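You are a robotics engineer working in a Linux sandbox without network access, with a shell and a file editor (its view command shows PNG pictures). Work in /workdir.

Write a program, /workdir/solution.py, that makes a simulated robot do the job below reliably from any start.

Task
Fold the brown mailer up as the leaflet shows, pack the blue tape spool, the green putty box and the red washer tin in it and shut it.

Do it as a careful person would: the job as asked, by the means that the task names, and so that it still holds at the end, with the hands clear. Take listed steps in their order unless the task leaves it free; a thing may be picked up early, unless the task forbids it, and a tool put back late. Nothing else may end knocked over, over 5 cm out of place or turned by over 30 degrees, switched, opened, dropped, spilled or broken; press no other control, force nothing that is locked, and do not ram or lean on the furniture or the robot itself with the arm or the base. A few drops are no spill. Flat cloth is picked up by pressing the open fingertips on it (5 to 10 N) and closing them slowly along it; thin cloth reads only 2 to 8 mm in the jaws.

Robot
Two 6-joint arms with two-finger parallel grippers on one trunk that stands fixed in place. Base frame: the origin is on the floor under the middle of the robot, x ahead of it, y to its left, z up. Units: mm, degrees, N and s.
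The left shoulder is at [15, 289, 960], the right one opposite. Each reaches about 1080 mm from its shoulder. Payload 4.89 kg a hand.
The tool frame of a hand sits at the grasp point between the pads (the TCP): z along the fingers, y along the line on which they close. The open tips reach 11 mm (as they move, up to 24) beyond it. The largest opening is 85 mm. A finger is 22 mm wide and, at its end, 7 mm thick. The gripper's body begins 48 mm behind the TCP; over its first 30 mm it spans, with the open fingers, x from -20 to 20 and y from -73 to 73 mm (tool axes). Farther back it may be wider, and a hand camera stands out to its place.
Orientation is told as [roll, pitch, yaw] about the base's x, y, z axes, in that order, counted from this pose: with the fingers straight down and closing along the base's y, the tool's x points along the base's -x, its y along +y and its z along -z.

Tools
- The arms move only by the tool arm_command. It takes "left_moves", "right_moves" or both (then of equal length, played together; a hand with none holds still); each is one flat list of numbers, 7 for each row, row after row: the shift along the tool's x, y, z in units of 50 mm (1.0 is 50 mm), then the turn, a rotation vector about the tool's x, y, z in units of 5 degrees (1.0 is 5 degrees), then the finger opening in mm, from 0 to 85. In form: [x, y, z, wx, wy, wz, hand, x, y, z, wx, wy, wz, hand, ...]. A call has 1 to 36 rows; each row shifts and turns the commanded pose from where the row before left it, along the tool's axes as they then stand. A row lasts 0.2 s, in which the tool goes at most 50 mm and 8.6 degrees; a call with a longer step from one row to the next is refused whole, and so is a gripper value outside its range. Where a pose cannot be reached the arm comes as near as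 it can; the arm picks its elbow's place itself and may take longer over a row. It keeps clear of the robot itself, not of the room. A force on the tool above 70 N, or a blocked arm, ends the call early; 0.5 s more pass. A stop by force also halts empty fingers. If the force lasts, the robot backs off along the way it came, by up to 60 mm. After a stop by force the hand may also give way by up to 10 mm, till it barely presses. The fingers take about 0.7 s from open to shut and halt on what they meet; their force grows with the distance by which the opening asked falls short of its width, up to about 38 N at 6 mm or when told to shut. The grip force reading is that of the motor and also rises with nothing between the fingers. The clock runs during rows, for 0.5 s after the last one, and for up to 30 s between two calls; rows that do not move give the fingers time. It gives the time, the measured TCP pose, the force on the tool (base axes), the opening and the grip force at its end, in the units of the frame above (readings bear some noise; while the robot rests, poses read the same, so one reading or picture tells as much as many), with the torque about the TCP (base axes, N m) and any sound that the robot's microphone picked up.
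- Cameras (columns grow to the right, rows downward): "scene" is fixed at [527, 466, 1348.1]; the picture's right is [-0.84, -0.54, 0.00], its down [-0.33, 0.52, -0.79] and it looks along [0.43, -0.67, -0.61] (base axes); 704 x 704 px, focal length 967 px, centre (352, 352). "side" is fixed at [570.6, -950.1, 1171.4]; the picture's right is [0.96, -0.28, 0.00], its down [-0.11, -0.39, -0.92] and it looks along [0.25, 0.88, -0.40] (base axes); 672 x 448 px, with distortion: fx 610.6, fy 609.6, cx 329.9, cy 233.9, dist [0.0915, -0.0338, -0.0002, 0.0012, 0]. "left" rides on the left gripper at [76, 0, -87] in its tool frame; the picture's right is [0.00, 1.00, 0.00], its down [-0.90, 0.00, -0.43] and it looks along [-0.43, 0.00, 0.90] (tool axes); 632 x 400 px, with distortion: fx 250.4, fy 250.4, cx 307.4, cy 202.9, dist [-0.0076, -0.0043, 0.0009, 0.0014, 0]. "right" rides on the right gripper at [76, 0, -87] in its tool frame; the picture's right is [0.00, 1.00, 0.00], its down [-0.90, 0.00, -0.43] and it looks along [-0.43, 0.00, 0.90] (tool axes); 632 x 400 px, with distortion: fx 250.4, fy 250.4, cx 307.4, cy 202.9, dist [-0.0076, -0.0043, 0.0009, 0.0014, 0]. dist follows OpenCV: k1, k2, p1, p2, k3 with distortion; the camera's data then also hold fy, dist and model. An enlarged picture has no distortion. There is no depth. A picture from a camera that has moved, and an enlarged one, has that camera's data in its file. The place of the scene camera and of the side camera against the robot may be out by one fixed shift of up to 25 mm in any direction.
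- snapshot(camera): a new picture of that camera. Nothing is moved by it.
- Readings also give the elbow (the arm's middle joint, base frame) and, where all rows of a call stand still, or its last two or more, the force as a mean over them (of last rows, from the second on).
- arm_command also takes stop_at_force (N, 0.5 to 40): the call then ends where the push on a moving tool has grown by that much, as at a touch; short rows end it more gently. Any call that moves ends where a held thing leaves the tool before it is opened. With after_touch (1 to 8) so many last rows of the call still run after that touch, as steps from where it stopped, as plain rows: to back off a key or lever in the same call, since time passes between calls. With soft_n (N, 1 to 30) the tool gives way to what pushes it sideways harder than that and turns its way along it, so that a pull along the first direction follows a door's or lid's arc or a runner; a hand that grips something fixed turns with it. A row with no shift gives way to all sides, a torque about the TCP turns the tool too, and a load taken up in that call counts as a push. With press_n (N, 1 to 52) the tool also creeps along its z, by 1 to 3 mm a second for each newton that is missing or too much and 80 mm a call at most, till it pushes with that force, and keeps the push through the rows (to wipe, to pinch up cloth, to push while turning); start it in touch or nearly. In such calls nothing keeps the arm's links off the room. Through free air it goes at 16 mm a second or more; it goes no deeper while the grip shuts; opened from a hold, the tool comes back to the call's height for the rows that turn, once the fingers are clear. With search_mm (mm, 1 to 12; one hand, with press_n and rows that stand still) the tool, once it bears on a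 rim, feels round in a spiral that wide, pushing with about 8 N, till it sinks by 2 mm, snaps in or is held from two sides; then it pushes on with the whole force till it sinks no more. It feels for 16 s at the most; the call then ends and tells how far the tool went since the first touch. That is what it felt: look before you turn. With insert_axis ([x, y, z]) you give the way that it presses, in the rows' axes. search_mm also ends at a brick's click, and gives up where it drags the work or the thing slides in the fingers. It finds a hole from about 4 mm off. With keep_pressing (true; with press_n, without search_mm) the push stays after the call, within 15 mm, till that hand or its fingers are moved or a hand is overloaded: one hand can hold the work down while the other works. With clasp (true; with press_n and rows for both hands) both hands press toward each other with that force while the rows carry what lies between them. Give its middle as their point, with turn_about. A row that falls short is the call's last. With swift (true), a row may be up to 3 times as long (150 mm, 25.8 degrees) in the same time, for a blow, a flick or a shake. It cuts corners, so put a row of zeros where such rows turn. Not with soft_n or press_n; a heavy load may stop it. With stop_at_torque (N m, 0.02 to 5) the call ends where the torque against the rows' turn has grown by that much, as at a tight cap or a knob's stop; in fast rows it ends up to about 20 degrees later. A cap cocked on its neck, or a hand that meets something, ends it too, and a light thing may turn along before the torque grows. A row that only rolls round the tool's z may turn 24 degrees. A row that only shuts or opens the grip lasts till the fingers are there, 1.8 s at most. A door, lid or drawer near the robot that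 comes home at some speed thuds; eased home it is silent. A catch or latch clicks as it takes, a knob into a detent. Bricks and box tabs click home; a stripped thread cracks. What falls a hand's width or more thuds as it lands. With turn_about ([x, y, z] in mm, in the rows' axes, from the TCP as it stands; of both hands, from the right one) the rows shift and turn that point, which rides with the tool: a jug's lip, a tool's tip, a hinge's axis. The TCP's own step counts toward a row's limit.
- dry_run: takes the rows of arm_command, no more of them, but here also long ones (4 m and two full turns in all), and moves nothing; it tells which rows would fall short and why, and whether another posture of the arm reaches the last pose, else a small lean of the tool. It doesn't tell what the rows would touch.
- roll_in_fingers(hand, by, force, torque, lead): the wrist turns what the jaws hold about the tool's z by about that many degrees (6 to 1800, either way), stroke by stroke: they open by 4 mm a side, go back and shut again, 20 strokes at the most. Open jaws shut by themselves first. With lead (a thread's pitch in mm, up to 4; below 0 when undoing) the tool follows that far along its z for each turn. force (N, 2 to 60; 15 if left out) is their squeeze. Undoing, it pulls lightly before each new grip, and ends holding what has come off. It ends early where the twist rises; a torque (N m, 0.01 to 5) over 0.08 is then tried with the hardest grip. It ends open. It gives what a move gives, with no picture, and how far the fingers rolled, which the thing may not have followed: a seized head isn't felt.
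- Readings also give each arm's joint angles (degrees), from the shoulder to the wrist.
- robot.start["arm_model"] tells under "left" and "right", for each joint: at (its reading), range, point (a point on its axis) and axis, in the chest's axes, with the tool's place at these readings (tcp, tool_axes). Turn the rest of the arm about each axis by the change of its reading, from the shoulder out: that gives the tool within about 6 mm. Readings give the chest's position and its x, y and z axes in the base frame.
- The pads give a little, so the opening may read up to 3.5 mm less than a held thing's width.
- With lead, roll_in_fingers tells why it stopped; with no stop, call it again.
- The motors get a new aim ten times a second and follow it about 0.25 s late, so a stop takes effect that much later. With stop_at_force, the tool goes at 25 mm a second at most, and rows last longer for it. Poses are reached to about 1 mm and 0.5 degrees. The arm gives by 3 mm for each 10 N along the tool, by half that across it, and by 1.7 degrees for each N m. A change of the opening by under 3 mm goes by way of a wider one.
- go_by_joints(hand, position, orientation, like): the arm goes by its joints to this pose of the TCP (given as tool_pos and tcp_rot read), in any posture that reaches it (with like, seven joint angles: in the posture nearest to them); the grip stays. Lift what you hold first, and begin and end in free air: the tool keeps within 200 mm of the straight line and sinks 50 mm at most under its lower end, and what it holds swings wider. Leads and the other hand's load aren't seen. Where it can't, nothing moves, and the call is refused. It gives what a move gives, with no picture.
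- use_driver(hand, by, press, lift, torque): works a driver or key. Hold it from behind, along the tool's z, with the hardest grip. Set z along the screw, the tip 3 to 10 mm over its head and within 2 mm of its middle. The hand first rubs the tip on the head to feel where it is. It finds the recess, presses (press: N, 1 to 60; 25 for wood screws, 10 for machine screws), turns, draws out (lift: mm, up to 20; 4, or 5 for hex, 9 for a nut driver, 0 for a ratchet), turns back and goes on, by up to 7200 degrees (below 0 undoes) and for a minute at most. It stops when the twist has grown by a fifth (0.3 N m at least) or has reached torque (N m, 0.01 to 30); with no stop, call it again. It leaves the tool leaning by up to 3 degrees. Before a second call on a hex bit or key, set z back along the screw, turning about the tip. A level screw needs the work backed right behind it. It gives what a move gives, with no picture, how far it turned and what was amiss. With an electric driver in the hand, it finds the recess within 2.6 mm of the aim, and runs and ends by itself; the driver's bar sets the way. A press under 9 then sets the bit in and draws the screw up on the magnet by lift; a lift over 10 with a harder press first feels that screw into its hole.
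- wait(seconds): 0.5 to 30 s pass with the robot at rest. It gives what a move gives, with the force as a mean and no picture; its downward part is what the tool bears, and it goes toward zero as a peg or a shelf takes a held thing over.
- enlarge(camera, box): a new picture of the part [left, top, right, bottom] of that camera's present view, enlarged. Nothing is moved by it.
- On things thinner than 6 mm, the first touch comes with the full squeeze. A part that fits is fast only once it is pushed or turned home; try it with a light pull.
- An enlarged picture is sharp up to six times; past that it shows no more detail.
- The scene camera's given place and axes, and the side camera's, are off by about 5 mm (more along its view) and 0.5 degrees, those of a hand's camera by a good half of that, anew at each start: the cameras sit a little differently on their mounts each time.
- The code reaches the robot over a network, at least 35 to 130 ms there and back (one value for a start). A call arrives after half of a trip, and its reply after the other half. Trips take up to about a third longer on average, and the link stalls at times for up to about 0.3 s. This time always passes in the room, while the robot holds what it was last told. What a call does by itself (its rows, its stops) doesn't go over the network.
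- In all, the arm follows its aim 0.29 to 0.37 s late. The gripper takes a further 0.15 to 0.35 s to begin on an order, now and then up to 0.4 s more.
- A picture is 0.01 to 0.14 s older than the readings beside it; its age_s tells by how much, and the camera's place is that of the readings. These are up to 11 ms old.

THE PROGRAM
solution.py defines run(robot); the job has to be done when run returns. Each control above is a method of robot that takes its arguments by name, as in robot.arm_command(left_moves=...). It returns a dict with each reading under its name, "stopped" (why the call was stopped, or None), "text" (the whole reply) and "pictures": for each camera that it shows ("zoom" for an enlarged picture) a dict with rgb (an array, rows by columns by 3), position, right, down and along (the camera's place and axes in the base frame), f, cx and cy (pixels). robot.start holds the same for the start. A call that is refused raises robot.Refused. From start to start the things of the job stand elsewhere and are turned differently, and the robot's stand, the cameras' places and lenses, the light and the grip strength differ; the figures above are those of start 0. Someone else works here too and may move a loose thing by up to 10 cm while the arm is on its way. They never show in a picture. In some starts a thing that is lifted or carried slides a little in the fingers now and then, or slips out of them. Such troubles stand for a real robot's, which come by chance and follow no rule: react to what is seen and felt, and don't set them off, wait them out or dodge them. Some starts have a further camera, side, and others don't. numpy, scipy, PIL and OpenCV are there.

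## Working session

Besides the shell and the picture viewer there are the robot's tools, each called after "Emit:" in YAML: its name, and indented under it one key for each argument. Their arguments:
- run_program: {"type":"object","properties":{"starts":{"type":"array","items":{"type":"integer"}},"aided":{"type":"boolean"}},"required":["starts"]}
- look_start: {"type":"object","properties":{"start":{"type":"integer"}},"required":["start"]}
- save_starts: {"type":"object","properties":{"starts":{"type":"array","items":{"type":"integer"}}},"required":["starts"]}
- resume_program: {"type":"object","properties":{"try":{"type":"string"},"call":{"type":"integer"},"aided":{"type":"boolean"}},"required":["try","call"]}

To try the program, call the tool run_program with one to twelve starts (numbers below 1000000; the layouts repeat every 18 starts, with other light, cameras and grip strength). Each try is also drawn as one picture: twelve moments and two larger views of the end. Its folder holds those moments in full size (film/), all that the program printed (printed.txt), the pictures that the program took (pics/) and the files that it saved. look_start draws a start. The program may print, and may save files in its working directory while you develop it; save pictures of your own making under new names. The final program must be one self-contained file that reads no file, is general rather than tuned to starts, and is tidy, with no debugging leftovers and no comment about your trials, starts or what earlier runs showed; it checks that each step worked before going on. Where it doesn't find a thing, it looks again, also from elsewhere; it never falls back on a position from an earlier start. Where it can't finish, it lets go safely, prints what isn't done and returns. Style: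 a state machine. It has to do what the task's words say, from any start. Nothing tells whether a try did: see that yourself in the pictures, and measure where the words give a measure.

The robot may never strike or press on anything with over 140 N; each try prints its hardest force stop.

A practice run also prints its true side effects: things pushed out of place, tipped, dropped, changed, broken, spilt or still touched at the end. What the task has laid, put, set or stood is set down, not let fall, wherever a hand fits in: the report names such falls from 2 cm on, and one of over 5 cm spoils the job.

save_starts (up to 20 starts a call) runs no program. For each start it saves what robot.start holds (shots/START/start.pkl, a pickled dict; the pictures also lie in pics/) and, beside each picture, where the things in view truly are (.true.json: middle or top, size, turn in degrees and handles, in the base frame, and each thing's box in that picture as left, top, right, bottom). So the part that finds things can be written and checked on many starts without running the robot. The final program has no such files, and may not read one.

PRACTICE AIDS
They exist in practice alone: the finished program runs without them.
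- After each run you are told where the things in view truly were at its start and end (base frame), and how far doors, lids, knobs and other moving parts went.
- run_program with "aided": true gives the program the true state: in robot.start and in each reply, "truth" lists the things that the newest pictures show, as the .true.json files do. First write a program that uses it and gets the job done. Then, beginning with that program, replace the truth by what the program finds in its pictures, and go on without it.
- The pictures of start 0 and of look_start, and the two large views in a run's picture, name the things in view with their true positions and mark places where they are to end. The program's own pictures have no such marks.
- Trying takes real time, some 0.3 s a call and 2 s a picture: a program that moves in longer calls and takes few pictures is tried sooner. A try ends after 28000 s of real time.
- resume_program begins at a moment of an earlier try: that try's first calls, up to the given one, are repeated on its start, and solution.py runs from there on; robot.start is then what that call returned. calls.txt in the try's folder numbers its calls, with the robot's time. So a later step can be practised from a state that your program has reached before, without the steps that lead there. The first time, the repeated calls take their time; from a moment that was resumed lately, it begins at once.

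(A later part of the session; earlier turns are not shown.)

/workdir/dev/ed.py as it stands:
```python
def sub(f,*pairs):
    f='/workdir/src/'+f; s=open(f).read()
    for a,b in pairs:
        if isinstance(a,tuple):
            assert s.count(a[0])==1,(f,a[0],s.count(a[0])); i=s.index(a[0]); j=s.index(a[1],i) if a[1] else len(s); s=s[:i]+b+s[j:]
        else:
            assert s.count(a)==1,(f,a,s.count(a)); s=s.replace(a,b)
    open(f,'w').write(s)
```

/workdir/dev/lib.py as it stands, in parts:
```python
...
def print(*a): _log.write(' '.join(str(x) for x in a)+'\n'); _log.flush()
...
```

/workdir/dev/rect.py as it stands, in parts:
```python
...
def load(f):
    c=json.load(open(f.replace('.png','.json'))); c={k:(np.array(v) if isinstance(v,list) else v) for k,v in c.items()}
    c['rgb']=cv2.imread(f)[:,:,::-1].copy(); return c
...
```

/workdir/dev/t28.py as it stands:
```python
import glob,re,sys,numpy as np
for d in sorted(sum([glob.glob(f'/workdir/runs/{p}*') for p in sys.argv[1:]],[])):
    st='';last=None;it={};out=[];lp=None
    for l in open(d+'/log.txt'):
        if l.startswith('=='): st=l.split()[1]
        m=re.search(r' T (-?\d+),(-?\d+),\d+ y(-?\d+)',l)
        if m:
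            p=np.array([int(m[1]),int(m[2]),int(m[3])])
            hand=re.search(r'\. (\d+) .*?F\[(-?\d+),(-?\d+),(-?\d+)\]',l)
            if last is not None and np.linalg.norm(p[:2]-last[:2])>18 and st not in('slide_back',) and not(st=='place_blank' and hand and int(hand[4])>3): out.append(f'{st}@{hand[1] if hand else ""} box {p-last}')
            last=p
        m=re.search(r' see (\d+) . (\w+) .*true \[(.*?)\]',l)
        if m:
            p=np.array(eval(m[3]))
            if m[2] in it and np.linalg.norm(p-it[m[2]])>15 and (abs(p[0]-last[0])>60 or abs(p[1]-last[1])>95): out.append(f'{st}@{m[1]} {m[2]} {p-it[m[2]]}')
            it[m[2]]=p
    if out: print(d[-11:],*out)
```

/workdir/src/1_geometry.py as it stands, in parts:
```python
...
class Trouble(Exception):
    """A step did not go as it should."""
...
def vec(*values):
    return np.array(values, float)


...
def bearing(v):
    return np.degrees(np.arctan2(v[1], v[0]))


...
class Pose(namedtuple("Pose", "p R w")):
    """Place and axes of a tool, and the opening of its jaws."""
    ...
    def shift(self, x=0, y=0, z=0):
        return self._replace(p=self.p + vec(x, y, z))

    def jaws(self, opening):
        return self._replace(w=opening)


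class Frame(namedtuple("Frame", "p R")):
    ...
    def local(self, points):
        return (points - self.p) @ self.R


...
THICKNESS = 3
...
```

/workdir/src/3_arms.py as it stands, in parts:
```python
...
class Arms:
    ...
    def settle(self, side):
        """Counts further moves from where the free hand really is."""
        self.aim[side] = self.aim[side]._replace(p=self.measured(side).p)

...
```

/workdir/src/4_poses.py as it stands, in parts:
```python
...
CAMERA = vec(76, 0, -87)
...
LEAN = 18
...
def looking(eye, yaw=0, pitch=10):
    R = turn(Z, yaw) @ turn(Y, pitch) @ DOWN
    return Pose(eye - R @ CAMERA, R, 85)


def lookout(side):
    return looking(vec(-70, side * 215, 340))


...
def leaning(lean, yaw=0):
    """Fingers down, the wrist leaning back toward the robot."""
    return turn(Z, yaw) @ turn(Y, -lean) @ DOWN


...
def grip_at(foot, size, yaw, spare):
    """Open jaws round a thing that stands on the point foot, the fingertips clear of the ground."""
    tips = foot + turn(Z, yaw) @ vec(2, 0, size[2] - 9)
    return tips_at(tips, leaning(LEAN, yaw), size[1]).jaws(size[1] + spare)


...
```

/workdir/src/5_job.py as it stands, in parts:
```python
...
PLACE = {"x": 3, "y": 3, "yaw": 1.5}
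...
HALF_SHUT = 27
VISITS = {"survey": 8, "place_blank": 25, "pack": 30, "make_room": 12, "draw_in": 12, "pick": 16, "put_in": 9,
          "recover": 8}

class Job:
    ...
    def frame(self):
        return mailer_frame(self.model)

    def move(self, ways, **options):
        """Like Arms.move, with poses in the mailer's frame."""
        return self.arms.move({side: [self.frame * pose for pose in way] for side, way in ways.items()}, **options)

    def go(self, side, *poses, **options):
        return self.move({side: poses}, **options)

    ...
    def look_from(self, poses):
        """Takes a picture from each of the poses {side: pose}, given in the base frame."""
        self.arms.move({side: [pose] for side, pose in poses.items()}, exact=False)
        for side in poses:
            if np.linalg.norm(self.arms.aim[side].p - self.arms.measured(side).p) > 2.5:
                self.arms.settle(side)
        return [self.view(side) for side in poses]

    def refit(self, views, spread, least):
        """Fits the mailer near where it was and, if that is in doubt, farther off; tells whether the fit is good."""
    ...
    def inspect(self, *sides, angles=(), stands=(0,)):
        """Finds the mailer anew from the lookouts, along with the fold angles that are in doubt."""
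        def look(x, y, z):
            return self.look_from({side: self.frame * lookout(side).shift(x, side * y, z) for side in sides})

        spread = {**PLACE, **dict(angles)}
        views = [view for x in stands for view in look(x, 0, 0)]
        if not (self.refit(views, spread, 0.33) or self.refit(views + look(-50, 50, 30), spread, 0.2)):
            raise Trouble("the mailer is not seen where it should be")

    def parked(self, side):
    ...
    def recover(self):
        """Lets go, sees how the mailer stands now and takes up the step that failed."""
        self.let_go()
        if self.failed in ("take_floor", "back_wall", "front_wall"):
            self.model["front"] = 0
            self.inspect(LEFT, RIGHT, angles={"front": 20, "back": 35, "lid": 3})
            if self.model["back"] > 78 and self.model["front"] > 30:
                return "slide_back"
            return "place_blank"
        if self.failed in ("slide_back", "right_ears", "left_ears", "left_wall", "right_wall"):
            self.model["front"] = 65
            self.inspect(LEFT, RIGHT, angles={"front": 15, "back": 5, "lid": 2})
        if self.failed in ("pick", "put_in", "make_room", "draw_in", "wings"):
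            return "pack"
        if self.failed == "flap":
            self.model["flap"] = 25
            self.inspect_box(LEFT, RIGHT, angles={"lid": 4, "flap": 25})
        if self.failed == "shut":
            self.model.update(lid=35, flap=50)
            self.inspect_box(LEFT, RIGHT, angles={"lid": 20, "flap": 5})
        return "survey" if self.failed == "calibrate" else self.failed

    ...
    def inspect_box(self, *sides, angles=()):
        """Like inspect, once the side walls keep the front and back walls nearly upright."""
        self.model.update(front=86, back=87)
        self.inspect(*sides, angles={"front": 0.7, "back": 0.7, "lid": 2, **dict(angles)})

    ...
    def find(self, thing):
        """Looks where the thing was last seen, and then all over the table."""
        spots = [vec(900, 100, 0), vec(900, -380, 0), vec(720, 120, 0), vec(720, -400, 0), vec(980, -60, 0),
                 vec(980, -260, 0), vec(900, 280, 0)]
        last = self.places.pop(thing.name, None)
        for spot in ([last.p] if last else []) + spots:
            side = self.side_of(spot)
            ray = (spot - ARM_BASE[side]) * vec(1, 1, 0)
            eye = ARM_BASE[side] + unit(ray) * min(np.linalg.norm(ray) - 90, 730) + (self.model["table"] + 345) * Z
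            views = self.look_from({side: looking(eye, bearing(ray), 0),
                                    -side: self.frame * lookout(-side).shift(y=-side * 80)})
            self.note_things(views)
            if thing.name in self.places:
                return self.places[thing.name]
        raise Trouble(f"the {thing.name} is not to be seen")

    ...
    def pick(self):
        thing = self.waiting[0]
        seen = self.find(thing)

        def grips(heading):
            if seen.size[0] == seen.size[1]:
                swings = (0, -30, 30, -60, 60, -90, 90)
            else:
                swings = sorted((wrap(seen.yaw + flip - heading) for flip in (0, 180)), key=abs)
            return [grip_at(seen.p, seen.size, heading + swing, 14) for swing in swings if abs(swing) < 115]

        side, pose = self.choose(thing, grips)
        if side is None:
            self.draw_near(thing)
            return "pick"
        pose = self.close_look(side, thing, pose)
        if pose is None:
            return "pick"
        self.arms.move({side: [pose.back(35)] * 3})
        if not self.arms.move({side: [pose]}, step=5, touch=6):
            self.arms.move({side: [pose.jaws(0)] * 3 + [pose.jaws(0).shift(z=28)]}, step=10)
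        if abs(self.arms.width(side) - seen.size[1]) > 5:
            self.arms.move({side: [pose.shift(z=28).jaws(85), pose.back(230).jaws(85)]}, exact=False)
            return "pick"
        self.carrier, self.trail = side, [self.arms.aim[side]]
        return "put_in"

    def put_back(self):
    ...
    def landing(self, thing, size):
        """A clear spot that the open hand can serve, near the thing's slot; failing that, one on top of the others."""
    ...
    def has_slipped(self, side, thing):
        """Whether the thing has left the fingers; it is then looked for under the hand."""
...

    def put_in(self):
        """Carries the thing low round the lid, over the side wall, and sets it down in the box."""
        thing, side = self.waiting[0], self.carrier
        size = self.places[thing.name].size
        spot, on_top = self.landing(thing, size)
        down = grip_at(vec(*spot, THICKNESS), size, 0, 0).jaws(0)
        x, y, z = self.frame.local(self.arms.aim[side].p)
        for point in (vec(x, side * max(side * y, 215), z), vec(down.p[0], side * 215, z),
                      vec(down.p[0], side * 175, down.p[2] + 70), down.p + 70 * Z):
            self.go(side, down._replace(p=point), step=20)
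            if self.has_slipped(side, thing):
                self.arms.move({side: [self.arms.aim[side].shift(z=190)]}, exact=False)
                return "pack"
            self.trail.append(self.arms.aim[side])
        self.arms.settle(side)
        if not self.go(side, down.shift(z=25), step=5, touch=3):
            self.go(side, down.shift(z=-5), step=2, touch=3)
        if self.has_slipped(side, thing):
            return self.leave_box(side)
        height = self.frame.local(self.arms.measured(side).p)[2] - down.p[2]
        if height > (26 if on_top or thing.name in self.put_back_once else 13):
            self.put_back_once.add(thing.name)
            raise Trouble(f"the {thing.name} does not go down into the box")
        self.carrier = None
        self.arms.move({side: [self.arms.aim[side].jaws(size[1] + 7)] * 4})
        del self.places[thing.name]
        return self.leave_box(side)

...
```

```bash
cd /workdir; sed -n 176,280p runs/062_start205/log.txt | cut -c1-170 | sed 's/bw88 fw84 riw98 rwt81//'
```

```text
== pack call 156 t 345.1 T 688,-175,721 y0 t0 
 items ('blue', [173, 351, 8], 0) ('green', [157, -157, 9], 0) ('red', [229, 243, 8], 0)
  . 157 l[674,38,960] F[-1,0,0] w84.9 r[675,-388,961] F[0,0,1] w85.1 T 688,-175,721 y0 t0 
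 fit 159 lr q0.78 x=686.6 y=-175.9 yaw=-0.5 front=85.5 back=86.6 lid=1.4 lw=-0.5 rw=-2.0 err [-1.4 -0.9 -0.5]
  . 160 r[712,-173,956] F[0,0,0] w85.1 T 688,-175,721 y0 t0 
  . 162 r[678,-394,960] F[0,0,0] w85.1 T 688,-175,721 y0 t0 
 see 162 r blue 0.20 [860.6 172.2] 4 true [861.0, 174.0, 728.0] 157.0 0
== pick call 162 t 351.8 T 688,-175,721 y0 t0 
  . 163 l[834,181,975] F[0,0,-1] w84.9 r[676,-472,962] F[0,0,0] w85.1 T 688,-175,721 y0 t0 
 see 165 l blue 0.13 [860.7 173.2] 79 0.29 [862.3 172.7] 140 true [861.0, 174.0, 728.0] 157.0 0
 see 165 l red 0.26 [918.6  63.8] 72 0.84 [911.2  70.6] 46 ODD true [917.0, 66.0, 728.0] -37.0 0
  . 167 l[840,180,794] F[1,0,0] w84.9 T 688,-175,721 y0 t0 
 see 168 l blue 0.10 [860.2 173.3] 126 0.97 [867.3 171. ] 81 true [861.0, 174.0, 728.0] 157.0 0
  . 169 l[846,178,780] F[1,1,0] w66.1 T 688,-175,721 y0 t0 
  . 170 l[858,173,746] F[-1,0,0] w66.1 T 688,-175,721 y0 t0 
  . 171 l[857,174,774] F[1,0,0] w51.5 g36 T 688,-175,721 y0 t0 
== put_in call 171 t 362.9 T 688,-175,721 y0 t0 
  . 172 l[857,174,776] F[0,0,0] w51.5 g36 T 688,-175,721 y0 t0 
  . 173 l[706,37,776] F[0,0,0] w51.5 g36 T 688,-175,721 y0 t0 
  . 174 l[706,-1,820] F[0,-1,0] w51.5 g36 T 688,-175,721 y0 t0 
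  . 175 l[706,-159,820] F[1,0,0] w51.5 g36 T 688,-175,721 y0 t0 
  . 176 l[702,-160,777] F[1,0,0] w51.5 g36 T 688,-175,721 y0 t0 
  . 177 l[702,-160,750] F[0,0,0] w51.5 g36 T 688,-175,721 y0 t0  ! stopped in row 16 (left hand): the force on the tool changed by as muc
  . 178 l[702,-160,750] F[-1,0,0] w59.1 T 688,-175,721 y0 t0 
  . 179 l[661,-159,949] F[1,0,0] w59.1 T 688,-175,721 y0 t0 
== pack call 179 t 382.1 T 688,-175,721 y0 t0 
 items ('blue', [18, 16, 11], 0) ('green', [157, -156, 9], 0) ('red', [228, 244, 8], 0)
  . 180 l[676,40,960] F[0,0,0] w85.0 r[674,-391,963] F[0,0,0] w85.1 T 688,-175,721 y0 t0 
 fit 182 lr q0.76 x=686.5 y=-176.3 yaw=-0.5 front=85.5 back=86.8 lid=1.0 lw=-1.0 rw=-2.4 err [-1.5 -1.3 -0.5]
  . 183 r[715,-176,962] F[1,0,0] w85.1 T 688,-175,721 y0 t0 
  . 185 r[672,-392,958] F[1,1,0] w85.1 T 688,-175,721 y0 t0 
 see 185 r blue 0.28 [ 706.5 -161.8] 66 0.34 [ 706.  -161.9] -7 true [705.0, -160.0, 731.0] 173.0 0
== make_room call 185 t 390.7 T 688,-175,721 y0 t0 
  . 186 r[698,-205,823] F[0,0,0] w0.0 g28 T 688,-175,721 y0 t0 
  . 187 r[700,-204,788] F[0,0,0] w0.0 g28 T 688,-175,721 y0 t0 
  . 188 r[702,-206,752] F[0,0,-1] w0.0 g28 T 688,-175,721 y0 t0 
  . 189 r[701,-176,753] F[0,0,0] w0.0 g28 T 688,-175,721 y0 t0 
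  . 190 r[661,-176,952] F[0,0,-1] w0.0 g28 T 688,-175,721 y0 t0 
== pack call 190 t 402.9 T 688,-175,721 y0 t0 
 items ('blue', [21, 43, 11], 0) ('green', [157, -155, 9], 0) ('red', [228, 244, 8], 0)
  . 191 l[679,38,962] F[0,0,-1] w85.0 r[674,-393,958] F[0,0,0] w85.3 T 688,-175,721 y0 t0 
 fit 193 lr q0.74 x=686.0 y=-176.3 yaw=-0.5 front=85.8 back=86.9 lid=0.8 lw=-1.9 rw=-3.1 err [-2.  -1.3 -0.5]
  . 194 r[715,-175,960] F[1,0,0] w85.3 T 688,-175,721 y0 t0 
  . 196 r[673,-394,960] F[0,1,0] w85.3 T 688,-175,721 y0 t0 
== pick call 196 t 410.8 T 688,-175,721 y0 t0 
  . 197 l[679,118,960] F[-1,1,1] w85.0 r[827,-343,978] F[1,0,0] w85.3 T 688,-175,721 y0 t0 
 see 199 r blue 0.33 [ 707.5 -132. ] 7 0.83 [ 706.9 -127.7] 71 0.99 [ 709.3 -140.3] 199 ODD true [708.0, -133.0, 731.0] 170.0 0
 see 199 r green 0.20 [ 842.1 -333.7] 98 0.77 [ 839.6 -334.2] 98 ODD true [842.0, -333.0, 729.0] -82.0 0
 see 199 r red 0.24 [917.9  66.8] 7 true [917.0, 66.0, 728.0] -37.0 0
 see 199 l red 0.21 [919.   64.3] 65 0.65 [904.5  66.9] 82 ODD true [917.0, 66.0, 728.0] -37.0 0
  . 201 r[840,-312,798] F[1,0,0] w85.3 T 688,-175,721 y0 t0 
 see 202 r green 0.22 [ 841.8 -334.5] 98 true [842.0, -333.0, 729.0] -82.0 0
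  . 203 r[838,-318,784] F[0,0,0] w44.0 T 688,-175,721 y0 t0 
  . 204 r[841,-327,751] F[0,0,0] w44.0 T 688,-175,721 y0 t0 
  . 205 r[841,-328,778] F[1,0,0] w30.0 g35 T 688,-175,721 y0 t0 
== put_in call 205 t 425.0 T 688,-175,721 y0 t0 
  . 206 r[839,-392,778] F[0,0,-2] w30.0 g36 T 682,-177,721 y-5 t0 
  . 207 r[682,-390,780] F[0,0,-2] w30.0 g36 T 682,-177,721 y-5 t0 
  . 208 r[681,-349,824] F[0,0,0] w30.0 g36 T 682,-177,721 y-5 t0 
  . 209 r[684,-205,826] F[0,0,-1] w30.0 g36 T 668,-73,722 y4 t1 
  . 210 r[681,-206,778] F[1,0,-1] w30.0 g36 T 668,-72,721 y4 t0 
  . 211 r[682,-206,764] F[0,-1,1] w30.0 g36 T 668,-72,721 y4 t0  ! stopped in row 10 (right hand): the force on the tool changed by as mu
  . 212 r[682,-206,764] F[0,1,0] w36.7 T 668,-72,721 y4 t0 
  . 213 r[643,-208,964] F[0,0,0] w36.7 T 668,-72,721 y4 t0 
== pack call 213 t 444.0 T 668,-72,721 y4 t0 
 items ('blue', [-1, 147, 11], 0) ('green', [1, -30, 9], 0) ('red', [229, 244, 8], 0)
  . 214 l[678,36,960] F[0,0,0] w85.0 r[670,-392,960] F[0,0,0] w85.5 T 668,-72,721 y4 t0 
 fit 216 lr q0.00 x=686.0 y=-176.3 yaw=-0.5 front=86.0 back=87.0 lid=0.8 lw=-1.9 rw=-3.1 err [  18.  -104.3   -4.5]
 fit 216 lr q0.83 x=667.0 y=-73.5 yaw=4.0 front=85.8 back=86.9 lid=1.2 lw=-2.7 rw=1.0 err [-1.  -1.5  0. ]
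  . 217 r[697,-86,960] F[2,-48,-2] w78.3 T 668,-72,721 y4 t0 
  . 219 r[670,-275,961] F[0,0,0] w85.1 T 668,-72,721 y4 t0 
 see 219 r blue 0.16 [686.2 -29.3] 57 0.26 [686.9 -28.4] -2 true [686.0, -29.0, 731.0] 175.0 0
 see 219 r green 0.29 [ 688.7 -207.8] 179 0.74 [ 687.4 -205.2] 0 ODD true [687.0, -206.0, 729.0] -1.0 0
== pick call 219 t 451.7 T 668,-72,721 y4 t0 
  . 220 l[636,222,958] F[0,1,0] w85.2 r[676,-197,977] F[0,0,0] w85.1 T 668,-72,721 y4 t0 
 see 222 r blue 0.18 [686.4 -28. ] 125 0.50 [688.2 -24. ] -10 0.76 [683.2 -35.4] -20 ODD true [686.0, -29.0, 731.0] 175.0 0
 see 222 r green 0.26 [ 687.1 -207.7] 177 true [687.0, -206.0, 729.0] -1.0 0
 see 222 l red 0.25 [919.2  64.2] 1 true [917.0, 66.0, 728.0] -37.0 0
  . 224 r[676,-213,811] F[0,0,0] w85.1 T 668,-72,721 y4 t0 
 see 225 r green 0.16 [ 688.  -207.1] 179 true [687.0, -206.0, 729.0] -1.0 0
  . 226 r[694,-206,775] F[1,-1,0] w0.1 g29 T 668,-72,721 y4 t0 
  . 227 r[692,-205,764] F[0,0,0] w0.1 g29 T 668,-72,721 y4 t0  ! stopped in row 6 (right hand): the force on the tool changed by as muc
  . 228 r[692,-205,764] F[1,-1,5] w0.1 g26 T 668,-72,721 y4 t0 
  . 229 r[658,-287,764] F[1,2,1] w0.1 g29 T 668,-72,721 y4 t0 
  . 230 r[656,-288,994] F[0,0,-1] w85.0 T 668,-72,721 y4 t0 
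== pick call 230 t 466.2 T 668,-72,721 y4 t0 
  . 231 l[636,220,961] F[0,1,0] w85.2 r[638,-293,977] F[0,0,0] w85.0 T 668,-72,721 y4 t0 
 see 233 r blue 0.18 [686.4 -27.3] 5 0.80 [689.3 -21.2] 5 true [686.0, -29.0, 731.0] 175.0 0
 see 233 r green 0.89 [ 650.8 -291.5] 175 true [653.0, -288.0, 729.0] -1.0 0
 see 233 l red 0.20 [919.1  64.1] 0 0.98 [902.6  71.7] 51 ODD true [917.0, 66.0, 728.0] -37.0 0
  . 235 r[632,-289,801] F[0,0,-1] w85.0 T 668,-72,721 y4 t0 
 see 236 r green 0.11 [ 653.6 -290.2] 180 true [653.0, -288.0, 729.0] -1.0 0
  . 237 r[636,-289,784] F[0,0,0] w44.5 T 668,-72,721 y4 t0 
  . 238 r[646,-291,750] F[0,-1,0] w44.5 T 668,-72,721 y4 t0 
  . 239 r[646,-290,778] F[0,0,0] w29.8 g36 T 668,-72,721 y4 t0 
== put_in call 239 t 478.0 T 668,-72,721 y4 t0 
  . 240 r[647,-290,778] F[0,0,0] w29.8 g35 T 668,-72,721 y4 t0 
  . 241 r[677,-288,777] F[0,-1,0] w29.8 g36 T 668,-72,721 y4 t0 
  . 242 r[675,-247,823] F[0,-1,-1] w29.8 g36 T 668,-72,721 y4 t0 
  . 243 r[668,-105,824] F[0,0,0] w29.8 g36 T 668,-72,721 y4 t0 
  . 244 r[662,-103,778] F[0,0,-1] w29.8 g36 T 668,-72,721 y4 t0 
  . 245 r[664,-102,753] F[0,0,1] w29.8 g36 T 669,-71,721 y4 t0  ! stopped in row 16 (right hand): the force on the tool changed by as mu
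  . 246 r[663,-102,753] F[0,0,1] w36.7 T 669,-71,721 y4 t0 
  . 247 r[622,-104,953] F[0,0,1] w36.7 T 669,-71,721 y4 t0 
== pack call 247 t 495.1 T 669,-71,721 y4 t0 
```

```bash
cd /workdir; cat src/3_arms.py; grep -n "grip_at" -A8 src/4_poses.py | head -40; grep -n "THINGS\s*=" -A6 src/*.py
```

```text
# ---------------------------------------------------------------- the arms

def between(a, b, share):
    twist = Rotation.from_matrix(a.R.T @ b.R).as_rotvec(degrees=True)
    return Pose(a.p + share * (b.p - a.p), a.R @ turn(twist, share), a.w + share * (b.w - a.w))


def row(a, b):
    twist = Rotation.from_matrix(a.R.T @ b.R).as_rotvec(degrees=True)
    return [*(a.R.T @ (b.p - a.p) / 50), *(twist / 5), np.clip(b.w, 0, 85)]


def row_arguments(chains):
    return {HAND[side] + "_moves": [float(x) for a, b in zip(chain, chain[1:]) for x in row(a, b)]
            for side, chain in chains.items()}


class Arms:
    """Leads the hands through poses given in the base frame."""

    def __init__(self, robot):
        self.robot = robot
        self.reply = robot.start
        self.clicks = 0
        self.aim = {side: self.measured(side) for side in HAND}

    def reading(self, side, name):
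        return np.array(self.reply[f"{HAND[side]}_{name}"], float)

    def width(self, side):
        return float(self.reading(side, "width"))

    def measured(self, side):
        R = Rotation.from_euler("xyz", self.reading(side, "tcp_rot"), degrees=True).as_matrix() @ DOWN
        return Pose(self.reading(side, "tool_pos"), R, self.width(side))

    def settle(self, side):
        """Counts further moves from where the free hand really is."""
        self.aim[side] = self.aim[side]._replace(p=self.measured(side).p)

    def note(self, reply):
        self.reply = reply
        self.clicks += sum(line.count("click") for line in reply["text"].splitlines() if "heard" in line)

    def wait(self, seconds):
        self.note(self.robot.wait(seconds=seconds))

    def reaches(self, side, poses):
        return "short by" not in self.robot.dry_run(**row_arguments({side: [self.aim[side], *poses]}))["text"]

    def steps(self, ways, step):
        """Cuts the ways of one or both hands into rows that keep time with each other."""
        now = {side: self.aim[side] for side in ways}
        rows = []
        for i in range(max(map(len, ways.values()))):
            goal = {side: way[min(i, len(way) - 1)] for side, way in ways.items()}
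            legs = [np.array(row(now[side], goal[side])) for side in ways]
            distance = max(np.linalg.norm(leg[:3]) for leg in legs) * 50
            angle = max(np.linalg.norm(leg[3:6]) for leg in legs) * 5
            count = int(max(distance / step, angle / 8)) + 1
            rows += [{side: between(now[side], goal[side], (k + 1) / count) for side in ways} for k in range(count)]
            now = goal
        return rows

    def move(self, ways, step=40, touch=None, exact=True):
        """Runs the ways {side: poses}. With touch (N) it ends at a contact and tells whether there was one."""
        rows = self.steps(ways, step)
        options = {"stop_at_force": touch} if touch else {}
        while rows:
            chains = {side: [self.aim[side]] + [poses[side] for poses in rows[:36]] for side in ways}
            self.note(self.robot.arm_command(**row_arguments(chains), **options))
            why = self.reply["stopped"]
            if why:
                number = re.search(r"row (\d+)", why)
                last = min(int(number.group(1)) if number else 36, len(rows), 36)
                for side, chain in chains.items():
                    self.stopped_in(side, chain[last - 1], chain[last], "row's line" in why)
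                if "left the tool" in why:
                    rows = self.steps({side: [poses[side] for poses in rows[last - 1:]] for side in ways}, 49)
                    continue
                if touch and "force" in why:
                    return True
                raise Trouble(f"an arm was stopped: {why}")
            self.aim.update({side: chain[-1] for side, chain in chains.items()})
            if "short by" in self.reply["text"]:
                for side in ways:
                    if np.linalg.norm(row(self.aim[side], self.measured(side))[:6]) > 0.25:
                        self.aim[side] = self.measured(side).jaws(self.aim[side].w)
                if exact:
                    raise Trouble("a pose is out of reach")
            rows = rows[36:]
        return False

    def stopped_in(self, side, start, end, on_line):
        here = self.measured(side).jaws(end.w)
        way = end.p - start.p
        if on_line and np.linalg.norm(way) > 1e-6:
            here = end._replace(p=start.p + way * (way @ (here.p - start.p)) / (way @ way))
        self.aim[side] = here


118:def grip_at(foot, size, yaw, spare):
119-    """Open jaws round a thing that stands on the point foot, the fingertips clear of the ground."""
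120-    tips = foot + turn(Z, yaw) @ vec(2, 0, size[2] - 9)
121-    return tips_at(tips, leaning(LEAN, yaw), size[1]).jaws(size[1] + spare)
122-
123-
124-def pad_corner_at(point, lean, yaw):
125-    """Shut fingers whose lowest corner is just beyond a point."""
126-    R = leaning(lean, yaw)
src/2_vision.py:157:THINGS = (Thing("blue tape spool", "blue", 0.25, 0.08, True, (52, 52, 16), (21, 17)),
src/2_vision.py-158-          Thing("green putty box", "green", 0.18, 0.05, False, (85, 30, 18), (3, -28)),
src/2_vision.py-159-          Thing("red washer tin", "red", 0.5, 0.5, False, (46, 46, 16), (-17, 0)))
src/2_vision.py-160-BOX_CELLS = ground_grid((-50, 52), (-84, 85), 1, 19)
src/2_vision.py-161-KEPT_CLEAR = (BOX_CELLS[..., 0] < -45) | (abs(BOX_CELLS[..., 1]) > 79)
src/2_vision.py-162-RING = np.array([(cos(a), sin(a)) for a in range(0, 360, 15)])
src/2_vision.py-163-
```

```bash
cd /workdir; ls runs/062_start205/pics | grep -v json | tr '\n' ' ' | cut -c1-2500; echo; ls runs/062_start205/film; sed -n 200,222p runs/062_start205/calls.txt | cut -c1-200; cat src/4_poses.py
```

```text
000_left.png 000_right.png 000_scene.png 000_side.png 002_left.png 003_right.png 020_left.png 021_right.png 031_left.png 032_right.png 042_left.png 043_right.png 047_left.png 049_left.png 052_left.png 054_left.png 058_right.png 060_right.png 063_right.png 065_right.png 073_right.png 089_right.png 096_right.png 107_right.png 109_right.png 116_left.png 126_left.png 129_left.png 158_left.png 164_right.png 188_right.png 192_left.png 193_right.png 195_right.png 198_left.png 199_right.png 202_left.png 216_left.png 217_right.png 220_right.png 228_left.png 229_right.png 231_right.png 235_right.png 236_left.png 239_right.png 253_left.png 254_right.png 256_right.png 259_right.png 260_left.png 263_right.png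 271_right.png 272_left.png 275_right.png 289_left.png 290_right.png 292_right.png 301_left.png 302_right.png 304_right.png 307_left.png 308_right.png 311_left.png 325_left.png 326_right.png 328_right.png 331_left.png 332_right.png 342_right.png 343_left.png 353_left.png 354_right.png 356_right.png 388_left.png 389_right.png 411_left.png 412_right.png 

00_0s.png
01_32s.png
02_60s.png
03_101s.png
04_134s.png
05_179s.png
06_226s.png
07_280s.png
08_347s.png
09_484s.png
10_598s.png
11_737s.png
200 414.3 s dry_run
201 417.9 s arm_command
202 418.1 s snapshot
203 420.2 s arm_command
204 422.6 s arm_command
205 425.0 s arm_command
206 428.0 s arm_command
207 430.4 s arm_command
208 432.1 s arm_command
209 434.5 s arm_command
210 437.3 s arm_command
211 439.9 s arm_command
212 441.9 s arm_command
213 444.0 s arm_command
214 445.9 s arm_command
215 446.1 s snapshot
216 446.2 s snapshot
217 449.4 s arm_command
218 449.6 s snapshot
219 451.7 s arm_command
220 453.7 s arm_command
221 453.8 s snapshot
222 454.0 s snapshot
# ---------------------------------------------------------------- hand poses in the mailer's frame

CAMERA = vec(76, 0, -87)
LID_HINGE = vec(56, 0, 58.8)
LID_LENGTH = 105
OVERHANG = 29
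UPRIGHT = 89.5
LEAN = 18
HAND_BALLS = [((0, -50, -80), 28), ((0, 50, -80), 28), ((82, 0, -100), 24), ((0, 0, -120), 56), ((0, 0, -240), 75)]
BOX_BLOCKS = [(vec(-60, -97, 0), vec(60, 97, 62)), (vec(50, -133, 60), vec(68, 133, 218))]


def looking(eye, yaw=0, pitch=10):
    R = turn(Z, yaw) @ turn(Y, pitch) @ DOWN
    return Pose(eye - R @ CAMERA, R, 85)


def lookout(side):
    return looking(vec(-70, side * 215, 340))


def rolled(side, roll):
    """Fingers down, the wrist leaning out to its own side."""
    return turn(X, -side * roll) @ DOWN


def leaning(lean, yaw=0):
    """Fingers down, the wrist leaning back toward the robot."""
    return turn(Z, yaw) @ turn(Y, -lean) @ DOWN


def front_hold(side, angle, radius=50, offset=45, lean=25):
    """Pinches the front wall from its free edge, at a radius from its crease."""
    flat = Pose(vec(-54 - radius, side * offset, 1.5), axes(vec(cos(lean), -side * sin(lean), 0), side * Y), 0)
    return hinged(vec(-54, 0, 1.5), Y, angle) * flat


def floor_hold(radius=9):
    """Pinches the front wall so deep that the left fingertips reach the floor panel."""
    return front_hold(LEFT, 0, radius, 35, 0)


def way_to_floor_hold():
    """Takes the front wall between wide jaws while the wrist is still high, where the trunk leaves it room."""
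    return [Pose(vec(x, 35, z), turn(Y, pitch) @ floor_hold().R, 85) for x, z, pitch in (
        (-125, 150, 90), (-112, 55, 48), (-106, 1.5, 42), (-73, 1.5, 36), (-72, 1.5, 0))]


def tipped(share):
    """Raises the blank's far right corner while its near left corner stays on the table."""
    pivot = vec(-OVERHANG, 217, 0)
    return hinged(pivot, X, -12 * share) * hinged(pivot, Y, -8 * share)


def back_push(angle):
    """The right fingertips behind the back wall and lid when these stand at an angle."""
    def at(*values):
        return np.interp(angle, [0, 45, 90, 130, 155, 180], values)

    heading = at(0, 5, 35, 45, 45, 45)
    R = turn(Y, -np.clip(angle, 0, 90)) @ axes(vec(-sin(heading), cos(heading), at(0, 0.15, 0.15, 0.05, 0, 0)), Z)
    behind = vec(54 + at(140, 125, 85, 50, 44, 44), -at(80, 80, 80, 50, 30, 30), 1.5 - at(13, 13, 13, 13, 9, 6.5))
    return tips_at(hinged(vec(54, 0, 1.5), -Y, angle).point(behind), R)


def tab_push(side, end, crease, roll, angle):
    """Fingertips behind an ear or a wing that turns about an upright crease; end is -1 at the front."""
    gap = np.interp(angle, [0, 60, 90, 120, 150], [13, 14, 9, 13, 13])
    return tips_at(crease + turn(Z, side * end * angle) @ vec(end * gap, side * 35, 0), rolled(side, roll))


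def wall_tip(side, y, z, roll, opening=0):
    """The tip of the inner finger at a point of the box's middle cross-section."""
    R = rolled(side, roll)
    return tips_at(vec(0, side * y, z) + side * opening / 2 * R[:, 1], R, opening)


def outer_push(side, angle):
    radius = np.interp(angle, [45, 90], [105, 95])
    return wall_tip(side, 93.4 + radius * cos(angle) + 9 * sin(angle), 1.5 + radius * sin(angle) - 9 * cos(angle),
                    np.interp(angle, [15, 90], [50, 30]))


def inner_push(side, angle):
    y = 92 - 38 * sin(angle) + 9 * cos(angle)
    z = 59.5 + 38 * cos(angle) + np.interp(angle, [0, 70], [0, 4])
    return wall_tip(side, y, z, np.interp(angle, [60, 120], [30, 15]), 46)


def inner_squeeze(side):
    """Closes the inner wall against the outer one, rising a little so that its tabs clear the floor."""
    return [wall_tip(side, *values) for values in (
        (58, 32, 8, 40), (62, 20, 0, 36), (66, 9, 0, 32), (70, 10, 0, 28), (74, 13, 0, 24),
        (78, 15, 0, 20), (82, 16, 0, 15), (85, 16, 0, 11), (87, 16, 0, 6))]


def inner_seat(side):
    """Bears down on the pinched wall and opens on the way, which draws the tabs into their slots."""
    return [wall_tip(side, y, z, 0, opening) for y, z, opening in (
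        (87, 12, 6), (87, 9, 6), (87, 9, 6), (87, 9, 6), (85, 8, 10), (83, 7, 14), (81, 7, 18), (81, 7, 18))]


def wall_catch(side):
    """Takes a rolled wall between wide jaws again and raises it, however far it has sprung open."""
    return [wall_tip(side, *values) for values in (
        (150, 150, 50, 85), (115, 84, 50, 85), (75, 98, 50, 85), (42, 104, 50, 85), (35, 72, 25, 68))]


def wall_hold(side):
    return tips_at(vec(0, side * 90, 25), DOWN)


def corner_hold(side):
    """Pinches a finished side wall from the front, out of the lid's way."""
    return tips_at(vec(-17, side * 90, 44), leaning(40))


def grip_at(foot, size, yaw, spare):
    """Open jaws round a thing that stands on the point foot, the fingertips clear of the ground."""
    tips = foot + turn(Z, yaw) @ vec(2, 0, size[2] - 9)
    return tips_at(tips, leaning(LEAN, yaw), size[1]).jaws(size[1] + spare)


def pad_corner_at(point, lean, yaw):
    """Shut fingers whose lowest corner is just beyond a point."""
    R = leaning(lean, yaw)
    return tips_at(point + turn(Z, yaw) @ (3 * X) - 11 * R[:, 0], R)


def flap_hold(side, angle, offset=15, lean=25):
    crease = LID_HINGE + LID_LENGTH * Z
    upright = Pose(crease + vec(0, side * offset, 36), axes(vec(0, -side * sin(lean), -cos(lean)), side * Y), 0)
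    return hinged(crease, -Y, angle) * upright


def on_lid(lid, distance):
    """A point on the lid's outer face, at a distance from the flap's crease."""
    return hinged(LID_HINGE, -Y, lid).point(LID_HINGE + vec(1.5, -20, LID_LENGTH - distance))


def lid_push(lid, distance, tilt, opening):
    """The right hand with its far finger on the lid and its near finger out over the flap."""
    across = vec(cos(tilt), 0, sin(tilt))
    return tips_at(on_lid(lid, distance) - across * opening / 2, axes(vec(sin(tilt), 0, -cos(tilt)), -Y), opening)


def lid_and_flap(lid, flap, opening):
    """The right hand astride the flap's crease, one fingertip on the lid and one on the flap."""
    crease = LID_HINGE + LID_LENGTH * vec(-sin(lid), -20 / LID_LENGTH, cos(lid))
    on_flap = crease + turn(Y, -lid - flap) @ vec(1.5, 0, 35)
    distance = brentq(lambda d: np.linalg.norm(on_lid(lid, d) - on_flap) - opening, 5, 90)
    span = on_lid(lid, distance) - on_flap
    return lid_push(lid, distance, np.degrees(np.arctan2(span[2], span[0])), opening)
```

```bash
cd /workdir; python3 dev/t28.py 05 06 | cut -c1-330; ls runs | awk -F'start' '{ if ($2%18==7) print $0}'; cat runs/062_start205/printed.txt | tail -5; cat runs/062_start205/pics/239_right.json | head -c 600
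```

```text
050_start43 pick@211 green [  3. -25.   0.]
050_start55 pick@179 blue [-69.  36.   0.]
050_start67 pick@264 red [-140.   61.    0.]
050_start68 place_blank@57 box [-27   2 -20]
050_start72 pack@191 green [-139.   67.    0.] pick@272 red [-179.   70.    0.]
051_start66 pick@199 green [-26. -53.   0.]
051_start71 pick@209 blue [-34.  65.   0.]
051_start73 place_blank@13 box [-56  77  -4] pick@205 blue [-64.  32.   0.]
051_start74 place_blank@12 box [-60  48  -8] recover@164 box [21 -2  3] recover@228 box [18  1  3] recover@290 box [20  1  1]
051_start76 pick@208 green [-39. -31.   0.] pick@219 green [-39. -44.   0.] pick@230 green [-40.  -2.   0.] pick@241 green [-39.  -3.   0.]
051_start77 pick@214 green [-39. -16.   0.] pick@225 green [-39.  -2.   0.]
051_start83 pick@208 green [43.  6.  0.] pick@212 green [56.  7.  0.]
051_start87 pick@268 red [-138.   39.    0.]
056_start71 flap@361 box [108  52  55]
57_start101 pick@210 green [-22. -22.   0.]
57_start103 pick@281 red [-139.   64.    0.]
57_start104 pick@229 blue [ 39. -16.   0.] pick@236 blue [ 25. -10.   0.]
57_start105 pick@252 red [-141.   42.    0.]
57_start106 pack@164 blue [-115. -162.    0.] pick@270 red [-179.   67.    0.]
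57_start107 pack@249 red [-69. -58.   0.]
57_start108 pick@251 red [-178.   70.    0.]
57_start109 pick@186 blue [-64.  32.   0.]
57_start110 pack@215 green [-132.   40.    0.]
58_start104 shut@348 box [-63   1   0]
58_start109 pick@181 blue [ 1. 52.  0.] pick@185 blue [ 0. 21.  0.] pick@215 blue [-35.  15.   0.] pick@215 red [-13.  13.   0.]
60_start104 place_blank@66 box [-37   7  -8]
60_start109 pick@186 blue [-63.  32.   0.] pick@189 blue [-50.   1.   0.] shut@372 box [20  0  0]
045_start43
050_start43
061_start205
062_start205
shut: injected in shut
The mailer is folded, packed and shut.
{"position": [828.3, -215.7, 857.6], "right": [0.9916, 0.1289, -0.0071], "down": [0.0989, -0.7239, 0.6827], "along": [0.0828, -0.6777, -0.7306], "f": 250.4, "cx": 307.4, "cy": 202.9, "fy": 250.4, "dist": [-0.0076, -0.0043, 0.0009, 0.0014, 0], "model": "radial", "age_s": 0.022}Traceback (most recent call last):
  File "/workdir/dev/t28.py", line 4, in <module>
    for l in open(d+'/log.txt'):
             ~~~~^^^^^^^^^^^^^^
FileNotFoundError: [Errno 2] No such file or directory: '/workdir/runs/061_start200/log.txt'
```

View /workdir/runs/062_start205/film/09_484s.png

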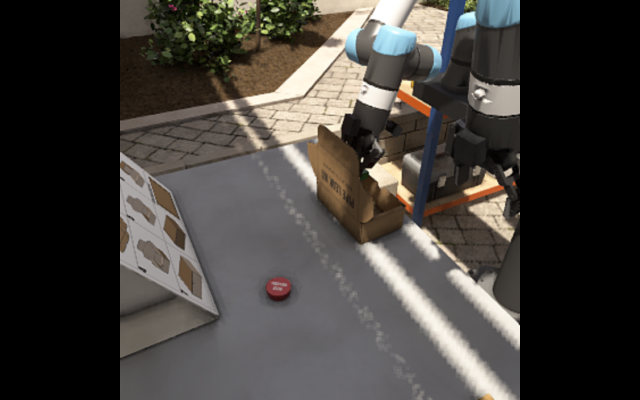

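```bash
cd /workdir; cat > /tmp/t.py <<'E'
import glob,re,numpy as np,json
one=[];two=[]
for d in sorted(glob.glob('runs/05[0-9]*')+glob.glob('runs/060*')):
    try: L=open(d+'/log.txt').read().split('\n')
    except: continue
    st='';last=None
    for l in L:
        if l.startswith('=='):
            if st=='right_wall' and l.split()[1]=='pack' and last is not None: one.append(last)
            st=l.split()[1]
        m=re.match(r' fit \d+ (\w+) q([\d.]+).*err \[(.*)\]',l)
        if m:
            last=[float(m[2])]+[float(x) for x in m[3].split()]
            if st=='pack' and m[1]=='lr': two.append(last)
for a in (one,two):
    a=np.array(a); print(len(a),np.median(a,0),np.percentile(abs(a),[2,90,98],axis=0).round(2))
# forces between the hands or on anything in free moves
for d in sorted(glob.glob('runs/05[0-9]*')+glob.glob('runs/06[02]*')):
    try: L=open(d+'/log.txt').read().split('\n')
    except: continue
    for l in L:
        if l.startswith('=='): st=l.split()[1]
        for m in re.finditer(r'([lr])\[(-?\d+),(-?\d+),(\d+)\] F\[(-?\d+),(-?\d+),(-?\d+)\]',l):
            if int(m[4])>930 and np.linalg.norm([int(m[i]) for i in (5,6,7)])>6: print(d,st,l[:110])
E
python3 /tmp/t.py; python3 - <<'E'
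import glob,json
seen={}
for f in sorted(glob.glob('/workdir/shots/*/pics/*scene*.true.json')):
    s=int(f.split('/')[3])
    if s>=18: continue
    T=json.load(open(f)); T=T if isinstance(T,list) else T.get('things',T)
    print(s,[(t['name'][:14],[int(x) for x in t.get('centre',t.get('top',[0]))]) for t in T if 'mailer' not in t['name'] and t['name'].split()[0] not in ('blue','green','red')])
E
```

```text
43 [ 0.66 -2.   -0.3   0.  ] [[0.57 0.1  0.   0.  ]
 [0.72 3.8  1.28 0.6 ]
 [0.75 4.3  1.52 0.82]]
298 [ 0.78 -0.6  -0.3   0.  ] [[0.61 0.09 0.   0.  ]
 [0.84 2.6  1.3  0.5 ]
 [0.89 3.4  1.9  0.6 ]]
runs/062_start205 pack   . 217 r[697,-86,960] F[2,-48,-2] w78.3 T 668,-72,721 y4 t0 bw88 fw84 riw98 rwt81
0 [('yellow screen', [787, 305, 741])]
1 [('yellow screen', [787, 305, 741])]
10 []
11 []
12 [('yellow screen', [737, 355, 741]), ('yellow screen', [795, 355, 741])]
13 []
14 []
15 [('yellow screen', [787, 405, 741]), ('yellow screen', [845, 405, 741]), ('screen board', [845, 405, 729]), ('yellow screen', [903, 405, 741]), ('flush cap', [805, 500, 733])]
16 [('yellow screen', [837, 355, 741])]
17 []
2 [('yellow screen', [737, 305, 741]), ('yellow screen', [795, 305, 741]), ('screen board', [795, 305, 729]), ('flush cap', [755, 400, 733]), ('yellow screen', [853, 305, 741])]
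3 []
4 [('yellow screen', [787, 405, 741]), ('yellow screen', [845, 405, 741])]
5 [('yellow screen', [787, 405, 741]), ('yellow screen', [845, 405, 741]), ('screen board', [845, 405, 729])]
6 [('yellow screen', [737, 305, 741])]
7 []
8 []
9 []
```

```bash
cd /workdir; cat > /tmp/e.py <<'E'
from ed import sub
sub('4_poses.py',('''def rolled(side, roll):''','''def aside(side):
    return lookout(side).shift(y=side * 80)


def rolled(side, roll):'''))
sub('5_job.py',
('''        views = [view for x in stands for view in look(x, 0, 0)]
        if not (self.refit(views, spread, 0.33) or self.refit(views + look(-50, 50, 30), spread, 0.2)):
            raise Trouble("the mailer is not seen where it should be")
''','''        before = self.frame
        views = [view for x in stands for view in look(x, 0, 0)]
        if not (self.refit(views, spread, 0.33) or self.refit(views + look(-50, 50, 30), spread, 0.2)):
            raise Trouble("the mailer is not seen where it should be")
        if np.linalg.norm(self.frame.p - before.p) > 25:
            self.refit(views + look(0, 0, 0), spread, 0.2)
'''),
('''            views = self.look_from({side: looking(eye, bearing(ray), 0),
                                    -side: self.frame * lookout(-side).shift(y=-side * 80)})
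''','''            views = self.look_from({side: looking(eye, bearing(ray), 0), -side: self.frame * aside(-side)})
'''),
('''        self.carrier, self.trail = side, [self.arms.aim[side]]
        return "put_in"
''','''        self.carrier, self.trail = side, [self.arms.aim[side]]
        return "carry"
'''),
('''    def put_in(self):
        """Carries the thing low round the lid, over the side wall, and sets it down in the box."""
        thing, side = self.waiting[0], self.carrier
        size = self.places[thing.name].size
        spot, on_top = self.landing(thing, size)
        down = grip_at(vec(*spot, THICKNESS), size, 0, 0).jaws(0)
        x, y, z = self.frame.local(self.arms.aim[side].p)
        for point in (vec(x, side * max(side * y, 215), z), vec(down.p[0], side * 215, z),
                      vec(down.p[0], side * 175, down.p[2] + 70), down.p + 70 * Z):
            self.go(side, down._replace(p=point), step=20)
            if self.has_slipped(side, thing):
                self.arms.move({side: [self.arms.aim[side].shift(z=190)]}, exact=False)
                return "pack"
            self.trail.append(self.arms.aim[side])
        self.arms.settle(side)
''','''    def bear_through(self, *poses):
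        """Takes the carried thing through the poses; tells whether it is still in the fingers."""
        side = self.carrier
        for pose in poses:
            self.go(side, pose, step=20)
            if self.has_slipped(side, self.waiting[0]):
                self.arms.move({side: [self.arms.aim[side].shift(z=190)]}, exact=False)
                return False
            self.trail.append(self.arms.aim[side])
        return True

    def carry(self):
        """Takes the thing low round the lid to the box's side, turning where the camera swings clear of the wing."""
        side, held = self.carrier, self.arms.aim[self.carrier]
        x, y, z = self.frame.local(held.p)
        R = self.frame.R.T @ held.R
        out = Pose(vec(x, side * max(side * y, 215, 185 - side * (R @ CAMERA)[1]), z), R, 0)
        turned = out._replace(R=leaning(LEAN))
        if not self.bear_through(out, turned, turned._replace(p=vec(0, side * 215, z))):
            return "pack"
        before = self.model
        self.inspect_box(-side)
        self.go(-side, aside(-side))
        if any(abs(self.model[key] - before[key]) > 2 * PLACE[key] for key in PLACE):
            return "carry"
        self.model = before
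        return "put_in"

    def put_in(self):
        """Lifts the thing over the side wall and sets it down in the box."""
        thing, side = self.waiting[0], self.carrier
        size = self.places[thing.name].size
        spot, on_top = self.landing(thing, size)
        down = grip_at(vec(*spot, THICKNESS), size, 0, 0).jaws(0)
        if not self.bear_through(down.shift(y=side * 175 - down.p[1], z=70), down.shift(z=70)):
            return "pack"
        self.arms.settle(side)
'''),
('''("pick", "put_in", "make_room",''','''("pick", "carry", "put_in", "make_room",'''),
('''"pick": 16, "put_in": 9,
          "recover": 8}''','''"pick": 16, "carry": 14,
          "put_in": 9, "recover": 8}'''),
)
E
cd dev; PYTHONPATH=.:$PYTHONPATH python3 /tmp/e.py; cd ..; sed -n 1,182p src/1_geometry.py
```

```text
"""Fold the brown mailer, pack the spool, the putty and the tin in it, and shut it.

Units are mm, degrees and N. The mailer's own frame lies on the table under the middle of
its floor: x runs toward the lid, y to the left, z up. A side is +1 (left) or -1 (right).
"""
import re
from collections import Counter, namedtuple

import cv2
import numpy as np
from scipy.ndimage import map_coordinates
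from scipy.optimize import brentq, least_squares
from scipy.spatial.transform import Rotation

LEFT, RIGHT = 1, -1
HAND = {LEFT: "left", RIGHT: "right"}


class Trouble(Exception):
    """A step did not go as it should."""


# ---------------------------------------------------------------- geometry

X, Y, Z = np.eye(3)
DOWN = np.diag([-1.0, 1.0, -1.0])


def vec(*values):
    return np.array(values, float)


def unit(v):
    return v / np.linalg.norm(v)


def cos(angle):
    return np.cos(np.radians(angle))


def sin(angle):
    return np.sin(np.radians(angle))


def wrap(angle, period=360):
    return (angle + period / 2) % period - period / 2


def bearing(v):
    return np.degrees(np.arctan2(v[1], v[0]))


def turn(axis, angle):
    return cv2.Rodrigues(np.radians(angle) * axis)[0]


def axes(z, x):
    """Tool axes with the fingers along z and the camera as near toward x as can be."""
    z = unit(z)
    x = unit(x - z * (x @ z))
    return np.c_[x, np.cross(z, x), z]


def sweep(start, end, step=7.5):
    return np.linspace(start, end, int(abs(end - start) / step) + 2)


class Pose(namedtuple("Pose", "p R w")):
    """Place and axes of a tool, and the opening of its jaws."""

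    def back(self, distance):
        return self._replace(p=self.p - distance * self.R[:, 2])

    def shift(self, x=0, y=0, z=0):
        return self._replace(p=self.p + vec(x, y, z))

    def jaws(self, opening):
        return self._replace(w=opening)


class Frame(namedtuple("Frame", "p R")):
    """A rigid motion; frame * frame and frame * pose compose."""

    def __mul__(self, other):
        return other._replace(p=self.point(other.p), R=self.R @ other.R)

    def point(self, points):
        return points @ self.R.T + self.p

    def local(self, points):
        return (points - self.p) @ self.R


def hinged(pivot, axis, angle):
    R = turn(axis, angle)
    return Frame(pivot - R @ pivot, R)


def tip_length(opening):
    """How far the fingertips stand beyond the tool's origin."""
    return 24.2 - 60 * (1 - np.sqrt(1 - ((opening / 2 - 5) / 60) ** 2))


def tips_at(point, R, opening=0):
    return Pose(point - tip_length(opening) * R[:, 2], R, opening)


# ---------------------------------------------------------------- the mailer's shape

THICKNESS = 3
Panel = namedtuple("Panel", "parent pivot axis corners")


def strip(x0, x1, y0, y1):
    return [(x0, y0), (x1, y0), (x1, y1), (x0, y1)]


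def make_panels():
    """The blank's panels as they lie flat; side panels are keyed (name, side)."""
    flap = [(216.3, 77.5), (250, 77.5), (262, 72), (268, 60)]
    ear = [(57.5, 90), (109.5, 90), (108.5, 116), (94, 140), (60, 140), (57.5, 137)]
    wing = [(114, 82.4), (115, 92), (125, 108), (140, 122), (158, 131), (194, 131), (210, 82.4)]
    inner = [(-51.3, 158.3), (51.3, 158.3), (48, 214), (37, 217), (-37, 217), (-48, 214)]
    panels = {
        "floor": Panel(None, None, None, strip(-54, 54, -93.4, 93.4)),
        "front": Panel("floor", -54 * X, Y, strip(-111.5, -54, -90, 90)),
        "back": Panel("floor", 54 * X, -Y, strip(54, 111.3, -90, 90)),
        "lid": Panel("back", 111.3 * X, -Y, strip(111.3, 216.3, -82.4, 82.4)),
        "flap": Panel("lid", 216.3 * X, -Y, flap + [(x, -y) for x, y in flap[::-1]]),
    }
    for side in HAND:
        for name, parent, crease, corners in (
                ("front ear", "front", 90, [(-x, y) for x, y in ear]),
                ("back ear", "back", 90, ear),
                ("outer", "floor", 93.4, strip(-55, 55, 93.4, 151.4)),
                ("rim", ("outer", side), 151.4, strip(-51.3, 51.3, 151.4, 158.3)),
                ("inner", ("rim", side), 158.3, inner),
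                ("wing", "lid", 82.4, wing)):
            panels[name, side] = Panel(parent, side * crease * Y, side * X,
                                       [(x, side * y) for x, y in corners])
    return panels


def outline_samples(corners, spacing=6):
    """Points along a panel's outline on both of its faces, and the outline's direction."""
    points, directions = [], []
    for a, b in zip(corners, corners[1:] + corners[:1]):
        a, b = vec(*a, 0), vec(*b, 0)
        for share in np.linspace(0, 1, int(np.linalg.norm(b - a) / spacing) + 2)[:-1]:
            points.append(a + share * (b - a))
            directions.append(unit(b - a))
    return np.array([np.array(points) + face * THICKNESS / 2 * Z for face in (-1, 1)]), np.array(directions)


PANELS = make_panels()
SAMPLES = {name: outline_samples(panel.corners) for name, panel in PANELS.items()}
PANEL_ENDS = np.cumsum([len(directions) for _, directions in SAMPLES.values()])[:-1]


def mailer_frame(model):
    return Frame(vec(model["x"], model["y"], model["table"]), turn(Z, model["yaw"]))


def mailer_outline(model):
    """All outline points (face, point, xyz) and their directions, folded as the model says."""
    frames = {"floor": mailer_frame(model) * Frame(THICKNESS / 2 * Z, np.eye(3))}
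    for name, panel in PANELS.items():
        if panel.parent:
            frames[name] = frames[panel.parent] * hinged(panel.pivot, panel.axis, model[name])
    points = [frames[name].point(SAMPLES[name][0]) for name in PANELS]
    directions = [SAMPLES[name][1] @ frames[name].R.T for name in PANELS]
    return np.concatenate(points, axis=1), np.concatenate(directions)


def flat_model(table):
    """What is known of the scene: the mailer's place, its fold angles, the cameras' mounting errors."""
    model = {"x": 0.0, "y": 0.0, "yaw": 0.0, "table": table}
    model.update({name: 0.0 for name in PANELS})
    model.update({("mount", side, i): 0.0 for side in HAND for i in range(6)})
    return model
```

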